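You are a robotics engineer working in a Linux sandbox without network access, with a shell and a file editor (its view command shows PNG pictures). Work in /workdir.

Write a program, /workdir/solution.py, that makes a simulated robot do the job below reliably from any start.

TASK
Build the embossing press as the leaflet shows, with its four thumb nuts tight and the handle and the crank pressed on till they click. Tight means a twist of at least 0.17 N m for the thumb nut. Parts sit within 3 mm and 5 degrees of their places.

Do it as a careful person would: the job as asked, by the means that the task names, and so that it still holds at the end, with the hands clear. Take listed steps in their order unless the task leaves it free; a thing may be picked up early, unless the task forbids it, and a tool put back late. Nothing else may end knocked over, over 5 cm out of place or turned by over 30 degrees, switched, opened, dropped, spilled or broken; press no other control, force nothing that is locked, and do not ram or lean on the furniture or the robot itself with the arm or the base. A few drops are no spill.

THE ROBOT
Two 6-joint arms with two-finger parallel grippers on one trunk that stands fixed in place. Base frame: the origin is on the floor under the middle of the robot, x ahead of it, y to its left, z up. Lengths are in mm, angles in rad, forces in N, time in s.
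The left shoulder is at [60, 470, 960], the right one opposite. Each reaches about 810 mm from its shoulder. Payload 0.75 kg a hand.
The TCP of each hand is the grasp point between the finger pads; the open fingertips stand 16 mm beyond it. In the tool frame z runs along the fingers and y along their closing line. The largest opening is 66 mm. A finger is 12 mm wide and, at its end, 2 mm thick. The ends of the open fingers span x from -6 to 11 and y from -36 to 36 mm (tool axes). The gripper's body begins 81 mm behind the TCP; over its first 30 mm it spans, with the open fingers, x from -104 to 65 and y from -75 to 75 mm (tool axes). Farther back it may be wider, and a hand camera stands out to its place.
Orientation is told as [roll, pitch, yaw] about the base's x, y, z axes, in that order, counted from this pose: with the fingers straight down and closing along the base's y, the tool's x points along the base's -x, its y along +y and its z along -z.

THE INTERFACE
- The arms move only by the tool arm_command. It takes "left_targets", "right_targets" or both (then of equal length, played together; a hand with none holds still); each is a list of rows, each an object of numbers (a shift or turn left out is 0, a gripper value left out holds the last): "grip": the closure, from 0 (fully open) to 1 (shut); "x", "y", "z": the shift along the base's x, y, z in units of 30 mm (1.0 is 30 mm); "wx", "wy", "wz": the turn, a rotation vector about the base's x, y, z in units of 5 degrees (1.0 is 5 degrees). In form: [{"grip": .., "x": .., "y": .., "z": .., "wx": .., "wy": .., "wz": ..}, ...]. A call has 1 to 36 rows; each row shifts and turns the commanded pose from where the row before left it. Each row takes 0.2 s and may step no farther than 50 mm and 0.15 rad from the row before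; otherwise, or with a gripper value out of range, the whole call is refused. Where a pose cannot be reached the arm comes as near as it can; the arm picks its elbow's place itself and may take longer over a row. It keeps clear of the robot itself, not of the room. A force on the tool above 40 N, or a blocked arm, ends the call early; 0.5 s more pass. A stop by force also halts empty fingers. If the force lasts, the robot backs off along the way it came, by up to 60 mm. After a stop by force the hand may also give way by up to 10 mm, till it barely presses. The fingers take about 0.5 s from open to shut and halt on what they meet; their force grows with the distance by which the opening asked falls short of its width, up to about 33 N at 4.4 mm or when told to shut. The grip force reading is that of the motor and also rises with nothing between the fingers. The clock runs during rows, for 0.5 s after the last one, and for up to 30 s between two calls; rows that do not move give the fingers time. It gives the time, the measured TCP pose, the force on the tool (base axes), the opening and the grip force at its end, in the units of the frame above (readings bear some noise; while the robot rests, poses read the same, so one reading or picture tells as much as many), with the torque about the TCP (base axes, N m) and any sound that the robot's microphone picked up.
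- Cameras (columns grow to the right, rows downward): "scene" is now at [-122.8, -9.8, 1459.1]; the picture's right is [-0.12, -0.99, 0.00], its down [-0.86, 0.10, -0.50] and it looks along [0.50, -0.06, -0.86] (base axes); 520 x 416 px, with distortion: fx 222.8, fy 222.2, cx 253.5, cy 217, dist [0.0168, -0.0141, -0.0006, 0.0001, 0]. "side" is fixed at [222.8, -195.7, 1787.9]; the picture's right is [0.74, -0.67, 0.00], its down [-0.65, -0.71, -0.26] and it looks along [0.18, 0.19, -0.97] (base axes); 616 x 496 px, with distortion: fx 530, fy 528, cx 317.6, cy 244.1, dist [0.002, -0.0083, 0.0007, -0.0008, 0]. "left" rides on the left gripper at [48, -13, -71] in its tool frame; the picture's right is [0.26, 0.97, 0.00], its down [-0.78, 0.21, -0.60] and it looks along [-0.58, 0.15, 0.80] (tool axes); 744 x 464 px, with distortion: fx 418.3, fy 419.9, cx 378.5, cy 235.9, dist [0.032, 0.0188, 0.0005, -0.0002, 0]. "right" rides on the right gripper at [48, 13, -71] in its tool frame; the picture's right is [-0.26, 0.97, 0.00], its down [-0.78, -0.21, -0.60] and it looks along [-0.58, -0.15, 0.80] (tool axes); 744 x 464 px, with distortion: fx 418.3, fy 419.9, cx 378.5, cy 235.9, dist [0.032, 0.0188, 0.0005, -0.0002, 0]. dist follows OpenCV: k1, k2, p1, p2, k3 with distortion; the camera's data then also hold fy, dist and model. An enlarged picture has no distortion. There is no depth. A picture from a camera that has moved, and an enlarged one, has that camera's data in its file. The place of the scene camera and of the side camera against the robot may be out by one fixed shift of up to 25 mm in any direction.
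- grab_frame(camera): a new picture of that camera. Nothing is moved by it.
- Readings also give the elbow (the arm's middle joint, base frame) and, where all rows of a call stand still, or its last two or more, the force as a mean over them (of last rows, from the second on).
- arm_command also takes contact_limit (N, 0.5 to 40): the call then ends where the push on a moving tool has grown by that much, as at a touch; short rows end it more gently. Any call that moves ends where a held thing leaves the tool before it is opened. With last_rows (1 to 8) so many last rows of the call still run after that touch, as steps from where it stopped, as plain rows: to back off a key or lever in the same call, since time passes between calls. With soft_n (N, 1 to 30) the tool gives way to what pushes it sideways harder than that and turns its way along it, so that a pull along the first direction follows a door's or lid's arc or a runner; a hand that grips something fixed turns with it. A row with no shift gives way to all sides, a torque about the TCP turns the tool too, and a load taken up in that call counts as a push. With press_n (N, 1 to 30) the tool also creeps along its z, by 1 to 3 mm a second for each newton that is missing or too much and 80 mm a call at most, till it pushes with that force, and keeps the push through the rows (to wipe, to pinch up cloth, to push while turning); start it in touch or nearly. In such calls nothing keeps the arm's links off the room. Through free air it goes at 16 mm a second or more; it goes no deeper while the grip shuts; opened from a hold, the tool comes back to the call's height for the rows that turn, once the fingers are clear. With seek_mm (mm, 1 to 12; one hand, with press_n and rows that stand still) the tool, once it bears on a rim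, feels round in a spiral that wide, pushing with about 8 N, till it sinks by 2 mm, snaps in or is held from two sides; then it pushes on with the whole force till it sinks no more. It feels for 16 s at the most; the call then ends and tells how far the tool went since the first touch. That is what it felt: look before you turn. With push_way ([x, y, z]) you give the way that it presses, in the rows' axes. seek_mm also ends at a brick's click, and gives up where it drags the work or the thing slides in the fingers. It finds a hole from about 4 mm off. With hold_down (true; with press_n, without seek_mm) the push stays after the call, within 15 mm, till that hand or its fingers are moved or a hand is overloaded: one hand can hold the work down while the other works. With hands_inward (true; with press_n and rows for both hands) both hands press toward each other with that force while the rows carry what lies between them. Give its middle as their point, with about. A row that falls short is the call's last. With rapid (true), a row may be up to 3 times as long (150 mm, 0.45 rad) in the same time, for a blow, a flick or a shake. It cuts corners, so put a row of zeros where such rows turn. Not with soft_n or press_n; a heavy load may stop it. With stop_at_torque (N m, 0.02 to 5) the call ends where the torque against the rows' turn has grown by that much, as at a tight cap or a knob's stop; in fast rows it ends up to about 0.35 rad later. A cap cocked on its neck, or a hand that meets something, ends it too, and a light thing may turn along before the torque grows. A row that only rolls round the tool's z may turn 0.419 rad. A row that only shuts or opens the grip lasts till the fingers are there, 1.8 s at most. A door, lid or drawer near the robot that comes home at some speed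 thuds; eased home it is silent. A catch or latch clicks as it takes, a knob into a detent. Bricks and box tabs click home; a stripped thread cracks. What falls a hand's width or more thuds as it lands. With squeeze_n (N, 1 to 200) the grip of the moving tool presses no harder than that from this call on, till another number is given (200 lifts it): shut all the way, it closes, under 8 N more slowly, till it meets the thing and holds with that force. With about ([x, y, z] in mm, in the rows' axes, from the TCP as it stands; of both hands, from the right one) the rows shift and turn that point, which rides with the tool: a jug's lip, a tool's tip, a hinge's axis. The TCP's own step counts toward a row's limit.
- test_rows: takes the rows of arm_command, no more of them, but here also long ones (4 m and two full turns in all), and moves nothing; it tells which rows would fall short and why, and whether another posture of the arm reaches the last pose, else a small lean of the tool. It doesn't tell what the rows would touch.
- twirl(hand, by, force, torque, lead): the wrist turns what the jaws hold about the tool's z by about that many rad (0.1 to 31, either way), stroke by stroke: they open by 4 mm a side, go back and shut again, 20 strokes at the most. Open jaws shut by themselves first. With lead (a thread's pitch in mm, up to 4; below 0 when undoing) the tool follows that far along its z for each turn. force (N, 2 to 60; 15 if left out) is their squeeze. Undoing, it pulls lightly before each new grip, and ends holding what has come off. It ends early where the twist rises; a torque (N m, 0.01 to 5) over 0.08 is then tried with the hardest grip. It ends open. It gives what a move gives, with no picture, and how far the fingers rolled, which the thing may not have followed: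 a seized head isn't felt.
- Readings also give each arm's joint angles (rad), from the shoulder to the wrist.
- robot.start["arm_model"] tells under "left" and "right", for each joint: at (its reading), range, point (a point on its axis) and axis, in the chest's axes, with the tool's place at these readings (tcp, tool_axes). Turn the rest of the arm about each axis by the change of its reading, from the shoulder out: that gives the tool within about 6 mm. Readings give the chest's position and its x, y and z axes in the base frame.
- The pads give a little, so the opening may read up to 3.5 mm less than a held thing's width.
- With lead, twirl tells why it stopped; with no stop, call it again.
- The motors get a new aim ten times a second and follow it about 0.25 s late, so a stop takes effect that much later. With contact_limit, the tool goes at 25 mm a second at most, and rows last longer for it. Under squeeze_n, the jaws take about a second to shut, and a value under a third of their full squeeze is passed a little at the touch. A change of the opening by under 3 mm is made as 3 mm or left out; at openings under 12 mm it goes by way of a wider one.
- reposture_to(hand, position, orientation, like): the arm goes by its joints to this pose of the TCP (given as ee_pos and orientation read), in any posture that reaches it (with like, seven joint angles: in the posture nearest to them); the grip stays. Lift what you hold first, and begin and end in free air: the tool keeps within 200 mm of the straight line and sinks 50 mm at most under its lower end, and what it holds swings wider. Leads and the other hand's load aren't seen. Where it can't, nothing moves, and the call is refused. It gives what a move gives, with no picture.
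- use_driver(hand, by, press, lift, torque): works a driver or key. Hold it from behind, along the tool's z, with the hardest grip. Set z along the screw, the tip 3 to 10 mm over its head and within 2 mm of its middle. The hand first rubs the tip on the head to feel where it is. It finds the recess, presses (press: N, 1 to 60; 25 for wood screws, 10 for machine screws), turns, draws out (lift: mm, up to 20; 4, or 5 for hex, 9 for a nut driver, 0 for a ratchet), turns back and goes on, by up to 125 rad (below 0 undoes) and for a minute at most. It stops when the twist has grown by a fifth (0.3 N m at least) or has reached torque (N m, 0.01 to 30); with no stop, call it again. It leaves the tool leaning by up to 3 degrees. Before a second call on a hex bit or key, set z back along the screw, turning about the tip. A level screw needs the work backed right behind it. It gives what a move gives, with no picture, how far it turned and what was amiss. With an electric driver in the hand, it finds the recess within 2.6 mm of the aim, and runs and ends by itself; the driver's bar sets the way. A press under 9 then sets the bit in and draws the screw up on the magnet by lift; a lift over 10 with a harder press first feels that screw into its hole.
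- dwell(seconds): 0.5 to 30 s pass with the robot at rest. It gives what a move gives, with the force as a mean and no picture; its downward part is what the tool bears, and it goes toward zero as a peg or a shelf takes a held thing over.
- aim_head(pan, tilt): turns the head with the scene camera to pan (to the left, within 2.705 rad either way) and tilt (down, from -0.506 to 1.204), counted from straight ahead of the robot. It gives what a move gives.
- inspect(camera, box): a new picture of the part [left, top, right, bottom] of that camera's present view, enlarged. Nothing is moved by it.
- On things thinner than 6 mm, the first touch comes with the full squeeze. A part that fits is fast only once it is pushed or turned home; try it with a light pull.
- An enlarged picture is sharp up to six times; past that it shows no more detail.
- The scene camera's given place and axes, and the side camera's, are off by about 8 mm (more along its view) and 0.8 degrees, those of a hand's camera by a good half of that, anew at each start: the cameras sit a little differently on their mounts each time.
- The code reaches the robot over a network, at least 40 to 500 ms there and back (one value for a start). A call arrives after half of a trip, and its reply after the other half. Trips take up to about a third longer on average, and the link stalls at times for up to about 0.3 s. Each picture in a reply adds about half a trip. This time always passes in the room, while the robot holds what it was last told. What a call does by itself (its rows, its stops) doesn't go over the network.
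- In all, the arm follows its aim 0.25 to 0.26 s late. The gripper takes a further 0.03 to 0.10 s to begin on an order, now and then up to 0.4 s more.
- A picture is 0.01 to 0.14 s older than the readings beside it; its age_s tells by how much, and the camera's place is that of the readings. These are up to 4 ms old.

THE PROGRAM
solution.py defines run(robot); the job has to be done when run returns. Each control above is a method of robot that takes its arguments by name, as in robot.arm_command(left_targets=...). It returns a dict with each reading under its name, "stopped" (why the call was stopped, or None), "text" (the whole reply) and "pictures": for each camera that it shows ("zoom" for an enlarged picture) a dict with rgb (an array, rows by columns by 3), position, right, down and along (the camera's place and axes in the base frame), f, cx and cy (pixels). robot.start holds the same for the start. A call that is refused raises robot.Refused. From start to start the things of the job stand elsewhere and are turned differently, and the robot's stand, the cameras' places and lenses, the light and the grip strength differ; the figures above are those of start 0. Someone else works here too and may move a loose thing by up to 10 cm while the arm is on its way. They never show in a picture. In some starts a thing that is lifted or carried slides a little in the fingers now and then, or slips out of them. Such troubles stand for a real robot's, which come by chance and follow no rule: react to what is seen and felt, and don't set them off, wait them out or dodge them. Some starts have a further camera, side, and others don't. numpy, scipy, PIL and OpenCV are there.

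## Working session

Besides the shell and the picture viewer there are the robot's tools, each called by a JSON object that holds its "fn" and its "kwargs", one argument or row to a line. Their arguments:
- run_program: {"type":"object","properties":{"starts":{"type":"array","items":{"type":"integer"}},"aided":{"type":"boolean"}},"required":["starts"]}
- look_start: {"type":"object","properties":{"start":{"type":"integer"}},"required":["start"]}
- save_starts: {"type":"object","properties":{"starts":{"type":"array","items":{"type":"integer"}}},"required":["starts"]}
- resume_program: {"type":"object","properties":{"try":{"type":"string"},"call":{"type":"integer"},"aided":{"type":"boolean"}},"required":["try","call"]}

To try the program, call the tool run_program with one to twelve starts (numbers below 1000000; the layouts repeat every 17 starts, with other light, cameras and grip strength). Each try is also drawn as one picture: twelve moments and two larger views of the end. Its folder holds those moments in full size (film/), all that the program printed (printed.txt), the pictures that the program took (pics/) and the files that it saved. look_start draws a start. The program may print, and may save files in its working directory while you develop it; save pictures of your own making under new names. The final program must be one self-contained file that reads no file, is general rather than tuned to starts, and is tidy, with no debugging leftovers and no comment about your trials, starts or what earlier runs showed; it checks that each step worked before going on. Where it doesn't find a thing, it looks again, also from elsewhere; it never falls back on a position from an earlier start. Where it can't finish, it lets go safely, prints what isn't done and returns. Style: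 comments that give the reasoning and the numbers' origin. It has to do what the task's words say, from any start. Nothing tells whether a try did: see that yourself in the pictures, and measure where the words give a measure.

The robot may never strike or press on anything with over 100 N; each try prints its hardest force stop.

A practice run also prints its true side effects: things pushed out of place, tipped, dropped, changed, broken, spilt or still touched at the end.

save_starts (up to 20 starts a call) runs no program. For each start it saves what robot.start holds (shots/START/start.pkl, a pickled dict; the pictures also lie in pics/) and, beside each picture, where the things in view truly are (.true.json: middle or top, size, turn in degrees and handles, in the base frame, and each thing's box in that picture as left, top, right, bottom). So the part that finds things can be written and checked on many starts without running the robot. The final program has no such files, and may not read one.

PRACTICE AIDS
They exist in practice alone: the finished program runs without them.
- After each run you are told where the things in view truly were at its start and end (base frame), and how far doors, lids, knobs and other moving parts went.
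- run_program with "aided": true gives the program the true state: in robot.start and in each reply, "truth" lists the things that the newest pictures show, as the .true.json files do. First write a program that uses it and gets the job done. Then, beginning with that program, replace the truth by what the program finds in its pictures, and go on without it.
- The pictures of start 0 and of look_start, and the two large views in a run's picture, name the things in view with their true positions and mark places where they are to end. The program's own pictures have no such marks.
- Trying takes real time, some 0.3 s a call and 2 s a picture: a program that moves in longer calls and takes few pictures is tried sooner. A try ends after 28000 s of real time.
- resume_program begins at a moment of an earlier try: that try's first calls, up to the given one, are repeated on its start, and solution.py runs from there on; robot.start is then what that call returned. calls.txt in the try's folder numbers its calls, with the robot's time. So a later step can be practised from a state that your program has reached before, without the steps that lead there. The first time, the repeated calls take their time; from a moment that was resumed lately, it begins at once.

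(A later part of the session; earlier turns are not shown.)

```bash
cd /workdir && cat src/e_belief.py src/f_arm.py src/g_sight.py
```

```text
# ----------------------------------------------------------------------------------------------
# What is known about where things are: one Kalman filter over the arms' errors, the cameras'
# mounts and the parts' poses. So every look at a part also calibrates the arm that looks.
# ----------------------------------------------------------------------------------------------

def lever(offset):
    """Turns a step about one point into the same motion about the point that far from it."""
    A = np.eye(6)
    A[:3, 3:] = -skew(offset)
    return A


class Thing:
    """A part or a camera. Its pose is kept in the axes of its holder: an arm, a part, or the room."""

    def __init__(self, kind, local, holder=None):
        self.kind, self.local, self.holder = kind, local, holder
        self.solids = SHAPES.get(kind, [])
        self.slot, self.lost = None, False

    @property
    def frame(self):
        return np.eye(4) if self.holder is None else self.holder.T

    @property
    def T(self):
        return self.frame @ self.local

    @property
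    def body(self):
        return placed(self.solids, self.T)

    @property
    def corners(self):
        return apply(self.T, corners_of(self.solids))

    @property
    def middle(self):
        return apply(self.T, middle_of(self.solids))

    def motion(self, point):
        return lever(point - self.T[:3, 3]) @ np.kron(np.eye(2), self.frame[:3, :3])

    def correct(self, step):
        self.local = stepped(self.local, step)


class Belief:
    def __init__(self):
        self.items = []
        self.cov = np.zeros((0, 0))

    def add(self, item, cov):
        item.slot = np.arange(len(cov)) + len(self.cov)
        self.cov = np.pad(self.cov, (0, len(cov)))
        self.items.append(item)
        self.loosen(item.slot, cov)
        return item

    def loosen(self, slot, cov):
        self.cov[np.ix_(slot, slot)] += cov

    def unsettle(self, thing, cov):
        """The thing may have moved by about that much (room axes)."""
        self.loosen(thing.slot, in_axes(thing.frame.T, cov))

    def forget(self, slot, cov):
        self.cov[slot] = self.cov[:, slot] = 0
        self.loosen(slot, cov)

    def put(self, thing, T, cov, holder=None):
        """The thing is now at T, give or take cov (room axes), and moves with that holder."""
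        thing.holder = holder
        thing.local = inv(thing.frame) @ T
        self.forget(thing.slot, in_axes(thing.frame.T, cov))

    def sensitivity(self, thing, other):
        """How the thing's pose, as seen from the other, changes with all the unknowns."""
        H = np.zeros((6, len(self.cov)))
        point = thing.T[:3, 3]
        for sign, link in ((1, thing), (-1, other)):
            while link is not None and link.slot is not None:
                H[:, link.slot] += sign * link.motion(point)
                link = link.holder
        return H

    def doubt(self, thing, other):
        H = self.sensitivity(thing, other)
        return H @ self.cov @ H.T + spread(0.02, 0.02, 0.01, 0.01)

    def learn(self, thing, camera, fit):
        """Take in a fit that was made with doubt(thing, camera) as its prior."""
        H, doubt = self.sensitivity(thing, camera), self.doubt(thing, camera)
        gain = self.cov @ H.T @ np.linalg.inv(doubt)
        left = np.linalg.inv(np.linalg.inv(doubt) + fit.information)
        self.cov -= gain @ (doubt - left) @ gain.T
        self.cov = (self.cov + self.cov.T) / 2
        seen = inv(camera.T) @ fit.T
        for _ in range(2):      # the second round makes up for the first being linear
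            change = gain @ step_between(thing.T, camera.T @ seen)
            self.cov += np.diag((0.05 * change) ** 2)
            for item in self.items:
                if change[item.slot].any():
                    item.correct(change[item.slot])


# ----------------------------------------------------------------------------------------------
# The arms.
# ----------------------------------------------------------------------------------------------

# A joint stops this far (rad) short of its aim, and sags by this much for each mm that its load
# stands out. Both come from comparing aims with readings; the rest is learnt move by move.
FRICTION = np.array([2.7, 13.2, 7.6, 3.0, 3.8, 2.5]) / 1e3
SAG = np.array([0, 4.3, 2.8, 3.0, 1.0, 0]) / 1e5
SCATTER = np.array([1.3, 3.0, 4.5, 2.0, 3.5, 2.5]) / 1e3
STIFFNESS = np.array([50, 265, 190, 55, 37, 9.5]) * 1e3      # N mm a rad, from the joints' lag under load
ROW_UNITS = np.array([30, 30, 30, 5 * DEG, 5 * DEG, 5 * DEG])
WIDEST, FULL_SQUEEZE = 66.0, 200


class Trouble(Exception):
    """A step didn't work out; whoever asked for it may try another way."""


class NoWay(Trouble):
    """A move wasn't begun, for lack of reach or room."""


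class Arm:
    """One arm. Postures q are in the terms of the readings; poses T are true ones.

    The filter's unknowns are the joints' zero errors, the error of the arm's stand, and the
    rounding of the present readings.
    """

    holder = None

    def __init__(self, robot, name, belief):
        self.robot, self.name, self.belief, self.other = robot, name, belief, None
        self.side = 1 if name == "left" else -1
        self.chain = Chain(robot.start["arm_model"][name], robot.start["chest position"])
        self.zeros, self.rounding, self.stand = np.zeros(6), np.zeros(6), np.eye(4)
        # The task gives 2 to 6 degrees at the tool; pictures show that most of it is in the wrist.
        belief.add(self, np.diag(np.r_[[0.012] * 3, [0.04] * 3, [5] * 3, [0.008] * 3, [0] * 6] ** 2))
        self.q, self.squeeze, self.busy, self.clicks = self.chain.at, None, False, 0
        self.held, self.width = None, 0.0       # the part in the fingers, and their opening on it
        self.read(robot.start)
        self.lose_aim()

    def pose_at(self, q):
        return self.stand @ self.chain.pose(q + self.zeros + self.rounding)

    def postures(self, T, like=None):
        """The postures that put the tool at these poses, and the room that each has."""
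        return self.chain.solve(inv(self.stand) @ T, self.zeros + self.rounding, like)

    def reaches(self, T, room=0.03):
        return self.postures(T)[1].min() > room

    def motion(self, point):
        joints = np.kron(np.eye(2), self.stand[:3, :3]) @ self.chain.jacobian(self.q + self.zeros)
        joints = lever(point - self.T[:3, 3]) @ joints
        return np.c_[joints, lever(point - self.chain.shoulder), joints]

    def correct(self, change):
        self.zeros, self.rounding = self.zeros + change[:6], self.rounding + change[12:]
        shoulder = pose(self.chain.shoulder)
        self.stand = stepped(shoulder, change[6:12]) @ inv(shoulder) @ self.stand
        self.T = self.pose_at(self.q)

    def read(self, reply):
        axes = Rotation.from_euler("xyz", reply[self.name + "_orientation"]).as_matrix() @ DOWN
        q = np.array(reply[self.name + "_joint angles"])[MOVING]
        # The pose is given more finely than the angles, so they are trimmed to it.
        miss = step_between(self.chain.pose(q), pose(reply[self.name + "_ee_pos"], axes))
        q = q + np.clip(np.linalg.lstsq(self.chain.jacobian(q), miss, rcond=None)[0], -0.01, 0.01)
        moved = np.abs(q - self.q)
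        if moved.max() > 3e-4:
            # Encoder steps are 1.5 mrad; what the links flex by changes slowly with the posture.
            self.rounding = np.zeros(6)
            self.belief.forget(self.slot[12:], np.eye(6) * 0.0007 ** 2)
            self.belief.loosen(self.slot[:6], np.eye(6) * 0.0012 ** 2 * min(norm(moved), 1))
        self.q, self.T = q, self.pose_at(q)
        self.opening = reply[self.name + "_gripper_width"]
        self.force = np.array(reply[self.name + "_ft_force"])
        self.twist = np.array(reply[self.name + "_wrist_torque"]) @ -axes[:, 2]
        self.reply = reply

    def sag(self, q):
        T, points, axes = self.chain.links(q)
        loads = np.array([points[4]] * 3 + [T[:3, 3]] * 3)
        return SAG * np.cross(axes, loads - points)[:, 2]

    def lose_aim(self):
        self.aim, self.aligned = self.chain.pose(self.q), False
        self.bias, self.bias_doubt = np.zeros(6), 9 * SCATTER ** 2

    def align(self):
        """Rows count from the commanded pose, which no reading tells; a move by the joints sets it anew."""
        aim = self.chain.pose(self.q + self.sag(self.q))
        position, angles = aim[:3, 3].round(1), Rotation.from_matrix(aim[:3, :3] @ DOWN).as_euler("xyz").round(3)
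        with suppress(Trouble):     # it is refused too near to things, and then waits for another time
            self.call("reposture_to", hand=self.name, position=position.tolist(), orientation=angles.tolist(),
                      like=self.reply[self.name + "_joint angles"])
            self.aim = pose(position, Rotation.from_euler("xyz", angles).as_matrix() @ DOWN)
            self.bias, self.bias_doubt, self.aligned = np.zeros(6), 4 * SCATTER ** 2, True

    def call(self, control, **arguments):
        try:
            self.read(getattr(self.robot, control)(**arguments))
        except self.robot.Refused as refusal:
            raise Trouble(f"the {self.name} arm refused: {refusal}") from None
        self.other.read(self.reply)
        self.clicks += "click" in self.reply["text"]
        if self.reply["stopped"]:
            for arm in (self, self.other):      # a stop makes the measured poses the commanded ones
                arm.lose_aim()
            raise Trouble(self.reply["stopped"])

    def send(self, aims, opening=None, **options):
        """Play rows that lead through these aims of the joints."""
        rows, reached, aim = [], [], self.aim
        for q in aims:
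            whole = step_between(aim, self.chain.pose(q))
            count = int(max(norm(whole[:3]) / 48, norm(whole[3:]) / 0.145)) + 1
            step = np.r_[np.round(whole[:3] / count, 1), np.round(whole[3:] / count, 4)]    # as the robot rounds
            for _ in range(count):
                aim = stepped(aim, step)
                reached.append(aim)
                rows.append(dict(zip(("x", "y", "z", "wx", "wy", "wz"), (step / ROW_UNITS).tolist())))
        if opening is not None:
            rows[0]["grip"] = float(np.clip(1 - opening / WIDEST, 0, 1))
        for first in range(0, len(rows), 36):
            self.call("arm_command", **{self.name + "_targets": rows[first:first + 36]}, **options)
            self.aim = reached[first:first + 36][-1]

    def play(self, path, free=True, push=ORIGIN, **options):
        """Follow postures, aiming ahead by each joint's friction and by its lag under the push (N).
        A joint that isn't to move is aimed at the middle of its dead band, where friction holds it."""
        path = np.array([self.q] * 3 + list(path))
        ways = np.clip((path[3:] - path[:-3]) / 0.002, -1, 1)
        ways = np.where(np.abs(path[3:] - path[2:-1]) > 0.002, np.sign(path[3:] - path[2:-1]), ways)
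        self.send([q + self.sag(q) + self.bias + way * FRICTION + push @ self.chain.jacobian(q)[:3] / STIFFNESS
                   for q, way in zip(path[3:], ways)], **options)
        if free:        # what is left over in free air is the arm's own error
            self.bias_doubt += SCATTER ** 2 * (0.1 + 3 * min(norm(path[-1] - path[0]), 1))
            gain = np.abs(ways[-1]) * self.bias_doubt / (self.bias_doubt + SCATTER ** 2)
            self.bias = np.clip(self.bias + gain * (path[-1] - self.q), -0.03, 0.03)
            self.bias_doubt *= 1 - gain
            self.aligned &= np.abs(self.bias).max() < 0.02      # more than friction explains

    def relax(self):
        self.play([self.q], free=False)

    def line(self, start, goal, pitch=12.0, room=0.0):
        """Postures along the straight way from a posture to a pose, about pitch mm apart; None if out of reach."""
        T = self.pose_at(start)
        whole = step_between(T, goal)
        count = int(max(norm(whole[:3]), 200 * norm(whole[3:])) / pitch) + 1
        path, rooms = self.postures(np.array([stepped(T, whole * i / count) for i in range(count + 1)]), start)
        return list(path[1:]) if rooms[1:].min() > room and np.abs(np.diff(path, axis=0)).max() < 1 else None

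    def slide(self, goal, pitch=12.0, **options):
        path = self.line(self.q, goal, pitch, room=-0.1)
        if path is None:
            raise NoWay(f"the {self.name} arm doesn't reach")
        self.play(path, **options)

    def miss(self, goal):
        """How far off the tool is, in mm; a turn counts as it shows 40 mm from the TCP."""
        step = step_between(self.T, goal)
        return max(norm(step[:3] * (1, 1, 0.7)), 40 * norm(step[3:]))

    def settle(self, goal, within, tries=5):
        for _ in range(tries):
            if self.miss(goal) < within:
                break
            self.slide(goal)

    def grip(self, opening, squeeze=None):
        options = {} if squeeze in (None, self.squeeze) else {"squeeze_n": squeeze}
        self.squeeze = squeeze or self.squeeze
        row = {"grip": float(np.clip(1 - opening / WIDEST, 0, 1))}
        self.call("arm_command", **{self.name + "_targets": [row, row]}, **options)


# ----------------------------------------------------------------------------------------------
# Looking at things.
# ----------------------------------------------------------------------------------------------

TABLE = 740.0       # heights count from the table's top; a different stand shows as an error of the arms
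STILL = np.zeros((6, 6))
GROUND = ("table", "tray", "small parts' tray")


class Camera(Thing):
    def __init__(self, robot, name, picture, local, holder=None):
        super().__init__(name, local, holder)
        self.robot = robot
        self.f, self.centre = picture["f"], np.array([picture["cx"], picture["cy"]])
        self.size = np.array(picture["rgb"].shape[1::-1])

    def look(self, points=None, margin=6.0):
        """An enlarged picture that holds the points with a margin (mm), or else the whole view."""
        low, high = np.zeros(2), self.size
        if points is not None:
            local = apply(inv(self.T), points)
            depth = np.maximum(local[:, 2:], 20)
            low = np.clip(self.centre + self.f * ((local[:, :2] - margin) / depth).min(0), 0, self.size)
            high = np.clip(self.centre + self.f * ((local[:, :2] + margin) / depth).max(0), 0, self.size)
        extent = self.size * np.clip(((high - low) / self.size).max(), 1 / 6, 1)    # sharp up to six times
        corner = np.clip((low + high - extent) / 2, 0, self.size - extent)
        reply = self.robot.inspect(camera=self.kind, box=[int(v) for v in np.r_[corner, corner + extent]])
        view = View(reply["pictures"]["zoom"], self.T)
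        view.camera = self
        return view


def near_sight(view, solids, corners):
    """Those solids that come near the line of sight to a shape with these corners."""
    middle = corners.mean(0)
    reach = norm(corners - middle).max() + 15
    sight = np.linspace(view.eye, middle, 40)
    return [s for s in solids if norm(sight - s.middle).min() < reach + s.reach]


class Sight:
    """The robot's arms and cameras, and the parts that it knows of."""

    def __init__(self, robot):
        self.robot, self.belief, self.parts = robot, Belief(), []
        self.arms = [Arm(robot, name, self.belief) for name in ("left", "right")]
        for arm, arm.other in zip(self.arms, self.arms[::-1]):
            picture = robot.start["pictures"][arm.name]
            mount = inv(arm.T) @ camera_pose(picture)
            arm.camera = self.belief.add(Camera(robot, arm.name, picture, mount, arm), spread(5, 5, 0.7, 0.7))
            arm.fingers = self.belief.add(Thing("fingers", np.eye(4), arm), spread(0.05, 0.05, 0.05, 0.05))

    def in_front(self, view, thing):
        """All that is known and could hide the thing from this view's camera."""
        solids = [s for arm in self.arms if thing is not arm.fingers for s in placed(fingers(arm.opening), arm.T)]
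        solids += [s for arm in self.arms if view.camera is not arm.camera for s in placed(PALM, arm.T)]
        solids += [s for part in self.parts if part is not thing and part.kind not in GROUND for s in part.body]
        return [s for s in solids if (s.middle - view.eye) @ view.T[:3, 2] > 15]

    def screens(self, view, thing):
        return near_sight(view, self.in_front(view, thing), thing.corners)

    def fit(self, view, thing):
        view.T = view.camera.T
        return locate(view, thing.solids, thing.T, self.belief.doubt(thing, view.camera), self.screens(view, thing))

    def see(self, view, thing, *moves, mover=None, least=0.55):
        """Find the thing near where it should be, and learn from that. Tells whether it is there.

        The moves are covariances of ever larger shifts that it (or the mover that carries it) may
        have made. A right fit finds some 80 % of the edges; below that the next one is tried.
        """
        before, best, cov = self.belief.cov, None, None
        for move in moves or [STILL]:
            self.belief.cov = before.copy()
            self.belief.unsettle(mover or thing, move)
            fit = self.fit(view, thing)
            if best is None or fit.quality > best.quality + 0.05:
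                best, cov = fit, self.belief.cov
            if best.quality > 0.78 or len(fit.hits) < 40:
                break
        self.belief.cov = cov if best.quality >= least else before
        if best.quality >= least:
            self.belief.learn(thing, view.camera, best)
        return best.quality >= least
```

```bash
cd /workdir && cat src/i_plan.py
```

```text
# ----------------------------------------------------------------------------------------------
# Moving about without touching anything, and finding places to look from.
# ----------------------------------------------------------------------------------------------

# The robot's own deck, and the end of the workplace on the right, where a wall is near.
ROOM = [box((-200, 185), (-700, 700), (500, 835), "black", pitch=60),
        box((-200, 1000), (-900, -640), (500, 1600), "white", pitch=60)]
# A hand as a few balls (middle and radius), which is enough to keep the two arms apart.
HAND_BALLS = np.array([(3, 0, -10, 38), (0, 0, -55, 60), (0, 45, -100, 50), (0, -45, -100, 50), (-70, 0, -110, 55),
                       (45, 0, -90, 45), (0, 0, -160, 55)], float)
NUDGED, SHOVED = spread(0.4, 0.02, 0.02, 0.25), spread(3, 0.05, 0.05, 2.5)     # of a thing that stands level
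NOWHERE = -1e4 * Z      # where a missing part is kept, out of everything's way


def cloud(solids, every=1):
    """Balls (middle and radius) along the solids' edges and the rods' axes."""
    clouds = [solid.edges[::every, [0, 1, 2, 12]] for solid in solids]
    for solid, dots in zip(solids, clouds):
        if len(dots) and dots[-1, 3] > 3:       # so that they don't bulge out of a rod's ends
            dots[:, 3] = np.clip(depth_in([solid], dots[:, :3]), 0, dots[:, 3])
    return np.concatenate(clouds)


def gap(solids, T, points):
    """The least distance (negative: overlap) between solids at pose T and a cloud, up to 25 mm."""
    local, least = apply(inv(T), points[:, :3]), 25.0
    for solid in solids:
        near = ((local > solid.corners.min(0) - 40) & (local < solid.corners.max(0) + 40)).all(1)
        if near.any():
            least = min(least, (-depth_in([solid], local[near]) - points[near, 3]).min())
    return least


class Obstacles:
    def __init__(self, solids):
        self.solids, self.points = solids, cloud(solids, 2)
        self.lows, self.highs = (np.array([end(s.corners, 0) for s in solids]) for end in (np.min, np.max))

    def clearance(self, movers, T):
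        """How near the movers, given in the axes of T, come to these solids or the table."""
        points = cloud(movers, 2)
        points[:, :3] = apply(T, points[:, :3])
        low, high = points[:, :3].min(0) - 40, points[:, :3].max(0) + 40
        near = itertools.compress(self.solids, ((self.highs > low) & (self.lows < high)).all(1))
        return min(apply(T, corners_of(movers))[:, 2].min() - TABLE, gap(near, np.eye(4), points),
                   gap(movers, T, self.points[((self.points[:, :3] > low) & (self.points[:, :3] < high)).all(1)]))


def balls(arm, q):
    T, joints, _ = arm.chain.links(q + arm.zeros)
    limbs = np.r_[np.linspace(joints[1], joints[2], 5), np.linspace(joints[2], joints[4], 7)]
    return np.r_[np.c_[apply(T, HAND_BALLS[:, :3]), HAND_BALLS[:, 3]], np.c_[limbs, np.full(len(limbs), 55)]]


def apart(first, second):
    return (norm(first[:, None, :3] - second[:, :3]) - first[:, None, 3] - second[:, 3]).min()


def backed(T, distance):
    return T @ pose(-Z * distance)


def lean_of(T):
    return np.arccos(np.clip(-T[..., 2, 2], -1, 1))


def inward(arm, T):
    return unit((arm.chain.shoulder - apply(T, arm.chain.wrist_in_tool)) * (1, 1, 0))


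def within_reach(arm, T):
    """The pose, moved toward the shoulder or away from it as far as is needed to reach it."""
    poses = np.array([shifted(T, inward(arm, T) * d) for d in sorted(range(-100, 200, 10), key=abs)])
    return poses[np.argmax(arm.postures(poses)[1] > 0.02)]


def strain(q, room):
    """A cost for postures in which fine moves are poor: near an end, or with the forearm rolled over."""
    return np.where(room > 0.05, 10 * np.maximum(0.3 - room, 0) + 2 * np.maximum(np.abs(q[..., 3]) - 1.6, 0), np.inf)


def sweep(arm, start, end):
    """Postures that go by the joints from one posture to another, at some 170 mm a second."""
    far = norm(arm.chain.pose(end)[:3, 3] - arm.chain.pose(start)[:3, 3])
    return list(np.linspace(start, end, int(max(far / 35, np.abs(end - start).max() / 0.13)) + 2))


class Mover(Survey):
    def obstacles(self, *but):
        return Obstacles([s for part in self.parts if part not in (self.table, *but) for s in part.body] + ROOM)

    def route(self, arm, goal, opening):
        """The clearest way to the goal, and by how many mm it lacks room: direct if that is free,
        else rising first and coming down at the end, else also drawing in toward the shoulder."""
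        movers = fingers(opening) + PALM + (placed(arm.held.solids, arm.held.local) if arm.held else [])
        obstacles, others = self.obstacles(arm.held), balls(arm.other, arm.other.q)

        def room(q):
            return min(obstacles.clearance(movers, arm.pose_at(q)), apart(balls(arm, q), others))

        last = arm.postures(goal)[0]
        ends = [(arm.T[:3, 3], room(arm.q) - 1.5), (goal[:3, 3], room(last) - 1.5)]
        low, high = sorted((arm.T[2, 3], goal[2, 3]))
        best = (np.inf, None)

        def way_out(q, height, pull):
            T, path = arm.pose_at(q), [q]
            over = within_reach(arm, shifted(T, Z * (height - T[2, 3]))) if T[2, 3] < height else T
            inner = within_reach(arm, shifted(over, pull * inward(arm, over)))
            for start, end in ((T, over), (over, inner)):       # through a straight wrist, only the joints' way leads
                if norm(start[:3, 3] - end[:3, 3]) > 1 and arm.reaches(end, 0):
                    path += arm.line(path[-1], end, pitch=22) or sweep(arm, path[-1], arm.postures(end)[0])
            return path

        for pull, height in itertools.product((0, 120, 240), (low, high + 25, high + 70, high + 120, high + 190)):
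            up, down = way_out(arm.q, height, pull), way_out(last, height, pull)
            path, lack = up[1:-1] + sweep(arm, up[-1], down[-1]) + down[::-1], 0
            # A moving arm trails and cuts corners, so it wants 18 mm of room except near the two ends.
            for q in path:
                place = arm.pose_at(q)[:3, 3]
                lack = max(lack, min(18, *(slack + 0.15 * norm(place - end) for end, slack in ends)) - room(q))
                if lack >= best[0]:
                    break
            else:
                best = (lack, path)
            if lack == 0:
                break
        return best

    def travel(self, arm, goal, opening=None):
        """Bring the tool to a pose through free air; the other arm makes way if need be."""
        if not arm.reaches(goal, 0.0):
            raise NoWay(f"the {arm.name} arm doesn't reach")
        other, widest = arm.other, max(arm.opening, opening or 0)
        if apart(balls(arm, arm.postures(goal)[0]), balls(other, other.q)) < 15:
            self.park(other)
        lack, path = self.route(arm, goal, widest)
        if lack > 6 and not other.busy and self.base is not None:
            arm.busy, was_busy = True, arm.busy
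            with suppress(NoWay):
                self.park(other)
            arm.busy = was_busy
            lack, path = self.route(arm, goal, widest)
        if lack > 13:
            raise NoWay(f"the {arm.name} arm has no free way")
        arm.play(path, opening=opening)
        if not arm.aligned:
            arm.align()

    def park(self, arm):
        """Beside the head camera's view of the table, and high above all that is on it."""
        goal = pose((300, arm.side * 400, 1080), DOWN)
        if arm.busy:
            raise NoWay("the arms are in each other's way")
        if arm.miss(goal) > 20:
            self.travel(arm, goal)

    def eye_poses(self, arm, point):
        """Tool poses all round from which the hand's camera looks at the point between its open fingers."""
        rolls = np.array([turn(Z * roll * DEG) @ turn(-X * 0.15) @ inv(arm.camera.local) for roll in range(0, 360, 15)])
        for distance, elevation, azimuth in itertools.product((260, 320, 400), (22, 34, 48), range(0, 360, 15)):
            along = rot(Z * azimuth * DEG) @ rot(Y * elevation * DEG) @ X
            right = unit(np.cross(along, Z))
            poses = pose(point - distance * along, np.c_[right, np.cross(along, right), along]) @ rolls
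            costs = strain(*arm.postures(poses)) + 2 * lean_of(poses)
            if costs.min() < 2.6:
                yield poses[costs.argmin()]

    def watch(self, arm, point, things, facing=ORIGIN, shun=()):
        """Put the hand's camera where it sees most of the things, across the other hand's line of
        sight and along the facing direction, and clear of the postures that the other arm will take."""
        other, camera = arm.other, arm.camera
        obstacles, hand = self.obstacles(), fingers(WIDEST) + PALM
        others = np.concatenate([balls(other, q) for q in (other.q, *shun)])
        scored = []
        for T in self.eye_poses(arm, point):
            q = arm.postures(T)[0]
            if T[2, 3] < TABLE + 60 or apart(balls(arm, q), others) < 30 or obstacles.clearance(hand, T) < 20:
                continue
            lens = Pinhole(T @ camera.local, camera.f, camera.centre, camera.size)
            sight = unit(point - lens.eye)
            score = (0.6 * abs(sight @ facing) - 0.5 * abs(sight @ unit(point - other.camera.T[:3, 3])) + 0.4 * sight[2]
                     - 0.04 * np.abs(q - arm.q).max() - norm(point - lens.eye) / 600)
            scored.append((score, T, lens))
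        blinds = placed(fingers(other.opening), other.T) + placed(PALM, other.T)
        screens = [blinds + [s for part in self.parts if part is not thing and part.kind not in GROUND for s in part.body]
                   for thing in things]

        def worth(score, _, lens):
            shares = [len(Outline(lens, t.solids, t.T, near_sight(lens, s, t.corners), 10 ** 6).points) / len(cloud(t.solids))
                      for t, s in zip(things, screens)]
            return score + 2.5 * np.mean(np.sqrt(shares))

        for _, goal, _ in sorted(sorted(scored, key=lambda s: -s[0])[:16], key=lambda s: -worth(*s)):
            with suppress(NoWay):
                return self.travel(arm, goal, WIDEST)
        raise NoWay(f"the {arm.name} hand finds no place to look from")

    def look_down(self, arm, point, distance, roll=0.0, lean=0.0):
        """Put the hand's camera over the point, the hand leaning no more than its reach asks."""
        outward = point - arm.chain.shoulder
        obstacles = self.obstacles()
        for angle in np.arange(lean, 1.2, 0.1):
            T = pose(axes=rot(Z * np.arctan2(outward[1], outward[0])) @ rot(-Y * angle) @ DOWN @ rot(Z * roll))
            T = shifted(T, point - apply(T @ arm.camera.local, distance * unit((0, -0.15, 1))))
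            if arm.reaches(T, 0.15) and obstacles.clearance(fingers(WIDEST) + PALM, T) > 20:
                return self.travel(arm, T, WIDEST)
        raise NoWay(f"the {arm.name} hand finds no place to look from")

    def tiles(self):
        """The workplace in three overlapping pictures of about 1 mm a pixel."""
        return [self.head.look(np.array([(500, y + side * 285, TABLE) for side in SIDES])) for y in (270, -50, -370)]

    def survey(self):
        """Calibrate the hands' cameras, and find everything with the head's."""
        for arm in self.arms:       # the fingers' outlines against the bright wall tell where the camera sits
            arm.align()
            self.travel(arm, pose((520, arm.side * 330, 1180), rot(-1.1 * Y) @ DOWN))
            for opening in (WIDEST, 20):
                arm.grip(opening)
                arm.fingers.solids = fingers(arm.opening)
                self.see(arm.camera.look(), arm.fingers)
            arm.grip(WIDEST)
            self.park(arm)
        self.robot.aim_head(pan=0.0, tilt=0.9)
        picture = self.robot.grab_frame(camera="scene")["pictures"]["scene"]
        self.head = self.belief.add(Camera(self.robot, "scene", picture, camera_pose(picture)), spread(14, 16, 0.6, 0.6))
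        tiles, wide = self.tiles(), self.head.look(np.r_[WORKPLACE, WORKPLACE[2:] + Z * 300])
        for views in (tiles[1:2], tiles, [wide]):
            self.take_stock(views, {"base": 1})
        if not self.parts:
            raise Trouble("the base isn't in sight")
        self.base = self.parts[0]
        self.furniture(tiles, wide)
        for views, rests in ((tiles[::2], 1), (tiles, 5)):
            self.take_stock(views, KIT, rests)
        for kind, count in KIT.items():     # what is hidden now is looked for when its turn comes
            for _ in range(count - len(self.of_kind(kind))):
                self.new_part(kind, shifted(self.trays[0].T, NOWHERE)).lost = True

    def calibrate(self):
        """Views of the base from several postures tell the joints' zero errors."""
        self.find_lost("base")
        for arm in self.arms:
            for roll, lean in ((0, 0), (1.2, 0.3), (-1.2, 0)):
                self.look_down(arm, apply(self.base.T, Z * 30), 290, roll, lean)
                self.check_base(arm)
            self.park(arm)

    def check_base(self, arm, *moves):
        if not self.see(arm.camera.look(), self.base, *moves):
            self.lose(self.base)

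    def lose(self, part):
        part.lost = True
        raise Trouble(f"the {part.kind} isn't where it should be")

    def refind(self, part):
        """Look for a part that isn't where it was thought to be: round that place, then all over
        the table, then with the hands' cameras behind the press and the trays' tall parts."""
        for arm in self.arms:
            self.park(arm)
        was = np.r_[part.middle[:2], TABLE + 20]
        if not (part.middle[2] > TABLE and self.see(self.head.look(part.corners, 40), part, NUDGED, least=0.7)):
            self.belief.put(part, pose(was + NOWHERE), np.eye(6))
            found = next((f for views in self.searching_views(was) for f in self.best_found(views, part.kind, 1, 5, part)), None)
            if found is None:
                raise Trouble(f"the {part.kind} is nowhere to be seen")
            self.adopt(part, *found)
        part.lost = False

    def searching_views(self, place):
        yield [self.head.look(place[None], 130)]
        yield self.tiles()
        behind = [apply(tray_.T, (70, side * 70, 20)) for tray_ in self.trays for side in SIDES]
        for point in (place, np.r_[self.base.T[:2, 3] + (110, 0), TABLE], *behind):
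            arm = min(self.arms, key=lambda a: norm(a.chain.shoulder - point) + 1000 * (a.held is not None))
            with suppress(Trouble):
                self.look_down(arm, point, 360)
                yield [arm.camera.look()]

    def find_lost(self, kind):
        for part in self.parts:
            if part.lost and part.kind in ("base", kind):
                self.refind(part)
```

```bash
cd /workdir && cat src/j_hands.py
```

```text
# ----------------------------------------------------------------------------------------------
# Ways to hold each part, and plans that bring it from where it lies to where it belongs. Where no
# grasp suits both ends, the part is set down on the way and taken anew, by either arm.
# ----------------------------------------------------------------------------------------------

PAD = np.array([3.65, 0, 12])       # the middle of where the fingertips touch, in the tool's axes
STEEPEST = 70 * DEG                 # at more lean the hand's body comes too near the table
ALL_ROUND, FROM_ABOVE = np.arange(-180, 180, 7.5), np.arange(-60, 61, 7.5)
# What a part may do in the fingers: creep, slide a little, or swing round.
SLIPS = spread(0.2, 0.2, 0.3, 0.3), spread(2, 3, 3, 3), spread(4, 6, 10, 6)


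class Grasp:
    """The tool's pose in a part's axes: its pads at a point, closing along y when yaw is 0,
    leaning about the closing line, and tipped across it (degrees)."""

    def __init__(self, point, width, yaw=0.0, lean=0.0, tip=0.0, cost=0.0, pad=PAD):
        axes = rot(Z * yaw * DEG) @ DOWN @ rot(X * tip * DEG) @ rot(Y * lean * DEG)
        self.T, self.width, self.cost = pose(point, axes) @ pose(-pad), width, cost


def pinches(axis, width, points, cost=0.0, tips=(0, -5, 5, -10, 10), leans=ALL_ROUND):
    """Grasps on two flat faces across an axis. The fingers' faces slant by 5.6 degrees, so a small tip is harmless."""
    return [Grasp(point, width, 90 * (axis is X) + half, lean, 90 * (axis is Z) + tip, cost + (tip / 6) ** 2)
            for point in points for half in (0, 180) for tip in tips for lean in leans]


def round_pinches(width, points, depth, tips, leans=FROM_ABOVE, cost=0.0):
    """Grasps on a rod along x, with the pads that far past its axis."""
    return [Grasp(point, width, half, lean, tip, cost, PAD - Z * depth)
            for point in points for half in (0, 180) for tip in tips for lean in leans]


def roller_grasps(width):
    return (round_pinches(width, [ORIGIN], 4, range(-30, 31, 10))
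            + round_pinches(width, [ORIGIN], 1, range(-50, 51, 5), FROM_ABOVE[4:-4], 1))


def plate_grasps(tip):
    """An upright finger would meet the brass roller, so the hand is tipped away from it and holds
    the plate by one upper and one lower edge, the upper one 4 mm from the fingertip."""
    pad = PAD - Z * (22 * np.sin(abs(tip) * DEG) - 5 * np.cos(tip * DEG))
    return [Grasp((0, 0, 36), 42.5, half, lean, tip, pad=pad) for half in (0, 180) for lean in FROM_ABOVE[3:-3]]


GRASPS = {
    "frame": pinches(X, 16, [(0, b * STUD_Y, 55) for b in SIDES]) + pinches(Y, 22.8, [(0, b * 24.6, 60) for b in SIDES], 1),
    "block": pinches(X, 23.2, [(0, 0, 14)]) + pinches(X, 23.2, [(0, 0, 16.5)], 0.5) + pinches(Y, 34, [(0, 0, 14)], 6, [0]),
    "pad": pinches(X, 23.2, [(0, 0, 9)], leans=FROM_ABOVE) + pinches(X, 23.2, [(0, 0, 6)], 1),
    "steel roller": roller_grasps(27),
    "brass roller": roller_grasps(26.4),
    "guard": pinches(Y, 41, [(0, 0, 62), (0, 0, 68)]) + pinches(X, 17, [(0, b * 18, 70) for b in SIDES], 3, [0]),
    "feed plate": plate_grasps(27) + plate_grasps(-27) + pinches(Y, 44, [(0, 0, 35)], leans=FROM_ABOVE),
    "bridge": pinches(Y, 44, [(0, 0, 3)], leans=FROM_ABOVE) + pinches(Y, 44, [(0, 0, 5)], 0.3, leans=FROM_ABOVE),
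    "nut": [Grasp((0, 0, 6.5 + abs(lean) / 20), 23.6, yaw, lean) for yaw in range(0, 360, 15) for lean in FROM_ABOVE]
           + [Grasp((0, 0, 9), 23.6, yaw, lean, cost=2) for yaw in range(0, 360, 30) for lean in range(-180, 180, 15)],
    "handle": pinches(Y, 14, [(0, 0, 26)], leans=FROM_ABOVE)
              + pinches(Z, 9.7, [(x, 2 * b, 26) for x in (0, -8, 8) for b in SIDES], tips=(0, -7, 7))
              + pinches(X, 15.6, [(a * 30, b, z) for a, b in PAIRS for z in (6, 8)], tips=[0]),
    "crank": round_pinches(16, [(11, 0, 0)], 0, range(-20, 21, 10), ALL_ROUND[12:-11])
             + round_pinches(15.6, [(36, 0, -33)], -1, range(-180, 180, 10)),
}
# Which side may be up when a part is set down, if not just its top.
STANDS = {"block": [Z, Y], "nut": [Z, X], "crank": RESTS["crank"][::2], "handle": [Y, -Y]}
FINGER_CORNERS, PALM_CORNERS = corners_of(fingers(0)), corners_of(PALM)


@functools.cache
def grasps_for(kind):
    """Those grasps in which the hand meets the part with its pads alone."""
    part = cloud(SHAPES[kind], 2)
    return [grasp for grasp in GRASPS[kind] if gap(fingers(grasp.width + 4) + PALM, grasp.T, part) > 0]


class Halt:
    """A pose at which a part is taken or let go, and the shift by which it leaves or comes."""

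    def __init__(self, T, away=30 * Z, spare=9.0, toll=0.0, floor=TABLE):
        self.T, self.poses, self.floor = T, np.array([T, shifted(T, away)]), floor
        self.spare, self.toll = spare, toll     # how far the fingers must be able to open, and a cost

    def floor_room(self, grips, widths):
        up = self.T[2] @ grips
        tips = (up[:, :3] @ FINGER_CORNERS.T).min(1) - np.abs(up[:, 1]) * (widths + self.spare) / 2
        return up[:, 3] - self.floor + np.minimum(tips, (up[:, :3] @ PALM_CORNERS.T).min(1) - 8)


def swung(part, angle):
    """Where a part is when fingers that came askew, and so wider open, have turned it by shutting (degrees)."""
    return Halt(pose(part.middle, rot(Z * angle * DEG)) @ shifted(part.T, -part.middle), spare=9 + 0.7 * abs(angle))


def cramp(room):
    """The cost of having only so much room; the soft arm puts up with a little overlap."""
    return np.where(room > -2.5, 2 * np.maximum(1.5 - room, 0), np.inf)


def cheapest(costs, tolls, goals, legs):
    """The cheapest way from halt 0 to one of the halts 1 to goals, given what each hold costs at
    each halt: its cost, and for each leg the first halt, the hold and the last halt."""
    spent = np.array([0] + [np.inf] * (len(costs) - 1), costs.dtype)
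    ways, best = [[]] * len(costs), (np.inf, [])
    for _ in range(legs):
        taken = spent[:, None] + costs
        source = taken.argmin(0)
        brought = taken.min(0) + costs
        spent = brought.min(1) + tolls
        ways = [ways[source[hold]] + [(source[hold], hold, halt)] for halt, hold in enumerate(brought.argmin(1))]
        best = min(best, *zip(spent[1:1 + goals], ways[1:]), key=lambda way: way[0])
        spent[:1 + goals] = np.inf
    return best


def hand_room(obstacles, T, opening):
    """The hand's clearance; its body is less well placed than its fingertips and wants 6 mm more."""
    return min(obstacles.clearance(fingers(opening), T), obstacles.clearance(PALM, T) - 6)


class Floor:
    """How far each place on the table is from its edges and from the given things, in cells of 2 mm."""

    def __init__(self, survey, things):
        cells = WORKPLACE[0] + 2 * np.mgrid[:310, :620, :1].T[0]
        behind = cells[..., 0] > max(tray_.corners[:, 0].max() for tray_ in survey.trays)      # not the job's room
        free = (survey.on_table(cells) & ~behind).astype(np.uint8).copy()
        for thing in (thing for thing in things if not thing.lost):
            cv2.fillConvexPoly(free, cv2.convexHull(((thing.corners - WORKPLACE[0])[:, :2] / 2).astype(np.int32)), 0)
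        self.distance = 2 * (cv2.distanceTransform(free, cv2.DIST_L2, 5) - cv2.distanceTransform(1 - free, cv2.DIST_L2, 5))

    def room(self, x, y):
        return self.distance[np.clip((y - WORKPLACE[0, 1]) / 2, 0, 619).astype(int),
                             np.clip((x - WORKPLACE[0, 0]) / 2, 0, 309).astype(int)]


class Hands(Mover):
    def __init__(self, robot):
        super().__init__(robot)
        self.setbacks, self.chance = 0, np.random.default_rng(0)

    def holding_costs(self, poses, grips):
        """For each arm and each of the grips (tool poses), what it costs to hold a thing at all these poses."""
        leans = lean_of(poses[0] @ grips)
        usable = leans < STEEPEST
        tools = poses[:, None] @ grips[usable]
        tools = np.r_[tools, backed(tools[:1], 55)]
        costs = np.full((2, len(grips)), np.inf)
        for row, arm in zip(costs, self.arms):
            q, room = arm.postures(tools)
            jumps = np.where(np.abs(q - q[0]).max((0, 2), initial=0) < 2.5, 0, np.inf)    # round the end of a joint's range
            row[usable] = strain(q, room).max(0) + jumps + 2 * leans[usable] + 2 * leans[usable] ** 2
        return costs

    def spots(self, part, *shun):
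        """A few free and level places to set the part down at, in all turns. The far part of the
        left tray and all of the right one bear holders, so they aren't used."""
        radius = norm(part.corners - part.middle).max()
        floor = Floor(self, [p for p in (*self.parts, *shun) if p not in (part, self.table, self.trays[0])])
        places = np.mgrid[280:660:15, -300:420:15, :1].reshape(3, -1).T
        room = floor.room(places[:, 0], places[:, 1]) - radius
        far = np.max([norm((places - arm.chain.shoulder)[:, :2]) for arm in self.arms], axis=0)
        chosen = []
        for index in np.argsort(0.15 * far - np.minimum(room, 45)):
            place = places[index]
            if room[index] > 12 and len(chosen) < 10 and all(norm(place[:2] - other[:2]) > 60 for other, _ in chosen):
                level, plain = self.ground(place + radius * np.array([X, Y, -X, -Y]))
                if plain and (level == TABLE or apply(inv(self.trays[0].T), place)[0] + radius < 52):
                    chosen.append((place + Z * level, 0.06 * max(45 - room[index], 0)))
        return [Halt(resting(part.kind, up, place, yaw * DEG), toll=toll, floor=place[2])
                for place, toll in chosen for up in STANDS.get(part.kind, [Z]) for yaw in range(0, 360, 20)]

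    def plan(self, part, goals, spots=(), swing=0):
        """The cost of the best way to one of the goals, and its first leg: arm, grasp and where it ends.
        Clearances are slow to work out, so only those of the way that looks best are, till it stays best."""
        grasps, halts = list(grasps_for(part.kind)), [swung(part, swing), *goals, *spots]
        checked = {(0, len(grasps))}
        if part.holder in self.arms:
            grasps.append(Grasp(ORIGIN, part.holder.opening + 1))
            grasps[-1].T = inv(part.local)
        grips, widths = np.array([grasp.T for grasp in grasps]), np.array([grasp.width for grasp in grasps])
        own = np.array([grasp.cost for grasp in grasps]) + self.chance.random(len(grasps)) * min(self.setbacks, 3)
        costs = np.array([self.holding_costs(halt.poses, grips) + own / 2 for halt in halts], np.float32)
        over_floor = np.array([cramp(halt.floor_room(grips, widths)) for halt in halts])
        costs += over_floor[:, None]
        if part.holder in self.arms:
            costs[0] = np.inf
            costs[0, self.arms.index(part.holder), -1] = 0
        obstacles, tolls = [self.obstacles(), self.obstacles(part)], np.array([8 + halt.toll for halt in halts], np.float32)
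        while len(checked) < 1500:
            total, legs = cheapest(costs.reshape(len(halts), -1), tolls, len(goals), 4 if spots else 1)
            fresh = {(halt, hold % len(grasps)) for first, hold, last in legs for halt in (first, last)} - checked
            if not legs:
                break
            if not fresh:
                side, index = divmod(legs[0][1], len(grasps))
                return total, self.arms[side], grasps[index], halts[legs[0][2]]
            for halt, index in fresh:
                grasp = grasps[index]
                room = hand_room(obstacles[min(halt, 1)], halts[halt].T @ grasp.T, grasp.width + halts[halt].spare)
                costs[halt, :, index] += max(cramp(room) - over_floor[halt, index] - 2 * (halt > len(goals)), 0)
            checked |= fresh
        return np.inf, None, None, None

    def fetch(self, parts, goals):
        """Get the handiest of these parts into a grasp that suits one of the goals: gives the arm and that goal."""
        for _ in range(6):
            (cost, *leg), part = min(((self.plan(part, goals), part) for part in parts), key=lambda p: p[0][0])
            swing, spots = 0, self.spots(part) if cost > 20 else ()      # two easy legs cost 20
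            for angle in (0, -15, 15, -30, 30, -45, 45):
                if cost > (45 if angle else 20):
                    other, *first = self.plan(part, goals, spots, angle)
                    if other + abs(angle) / 3 < cost:
                        cost, leg, swing = other + abs(angle) / 3, first, angle
            if cost == np.inf:
                break
            arm, grasp, halt = leg
            if arm.held is not part:
                self.take(arm, part, grasp, swing)
            if halt in goals:
                return arm, halt
            self.put_down(arm, halt.T)
            parts = [part]
        raise Trouble(f"there is no way to take the {parts[0].kind}")

    def standoff(self, arm, T):
        """A pose behind T at which the fingers can open wide, so that the camera sees what is between them."""
        obstacles = self.obstacles()
        poses = [backed(T, distance) for distance in (55, 75, 100, 40)]
        return max(poses, key=lambda P: min(hand_room(obstacles, P, WIDEST), 8)
                   + 100 * (arm.reaches(P) and arm.line(arm.postures(P)[0], T) is not None))

    def close_on(self, arm, part, grasp, swing=0):
        """Look at the part from nearby, go in round it, and shut the fingers."""
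        planned = swung(part, swing).T @ grasp.T
        self.travel(arm, self.standoff(arm, planned), WIDEST)
        if not self.see(arm.camera.look(part.corners, 15), part, NUDGED, spread(5, 3, 6, 8)):
            self.lose(part)
        halt, obstacles = swung(part, swing), self.obstacles()
        goal = halt.T @ grasp.T
        spare = max(halt.spare + np.array([5, 2, -1]), key=lambda s: min(hand_room(obstacles, goal, grasp.width + s), 2))
        if hand_room(obstacles, goal, grasp.width + spare) < -3 or norm(goal[:3, 3] - planned[:3, 3]) > 25:
            raise Trouble(f"the {part.kind} lies otherwise than it seemed")
        arm.slide(backed(goal, max(norm(arm.T[:3, 3] - goal[:3, 3]) - 15, 25)), pitch=5, opening=grasp.width + spare)
        arm.slide(backed(goal, 2), pitch=5)
        arm.settle(goal, 0.9)
        arm.grip(0, FULL_SQUEEZE)
        if abs(arm.opening + 1 - grasp.width) > 3.5:        # the pads give by about 1 mm
            self.belief.unsettle(part, SHOVED)
            raise Trouble(f"the fingers missed the {part.kind}")

    def take(self, arm, part, grasp, swing):
        self.close_on(arm, part, grasp, swing)
        self.belief.put(part, swung(part, swing).T, spread(1.2 + abs(swing) / 10, 1, 2, 2), arm)
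        arm.held, arm.width = part, arm.opening
        self.lift(arm)
        self.see(arm.camera.look(part.corners, 10), part, *SLIPS)

    def lift(self, arm, way=Z):
        """Draw the held part straight out till it is clear of everything."""
        part, obstacles = arm.held, self.obstacles(arm.held)
        rise = next((h for h in range(25, 125, 10) if obstacles.clearance(part.solids, shifted(part.T, way * h)) > 6), 125)
        arm.slide(within_reach(arm, shifted(arm.T, way * rise)), pitch=4, free=False)

    def let_go(self, arm):
        """Take the strain off, open a little, and draw the fingers back before they open wide."""
        arm.relax()
        arm.grip(arm.opening + 7)
        arm.held = None
        goal = within_reach(arm, self.standoff(arm, arm.T))
        arm.slide(within_reach(arm, backed(arm.T, 20)), pitch=4, free=False)
        arm.slide(goal)
        arm.grip(WIDEST)

    def put_down(self, arm, T):
        part = arm.held
        self.travel(arm, within_reach(arm, shifted(T, Z * 25) @ inv(part.local)))
        self.see(arm.camera.look(part.corners, 10), part, *SLIPS)
        arm.settle(shifted(T, Z * 8) @ inv(part.local), 2)
        arm.slide(shifted(T, -Z * 1.5) @ inv(part.local), pitch=2.5, free=False)
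        self.belief.put(part, T, spread(2, 0.5, 0.5, 3))
        self.let_go(arm)
        if not self.see(arm.camera.look(part.corners, 15), part, NUDGED, spread(6, 1, 3, 12)):
            self.lose(part)
```

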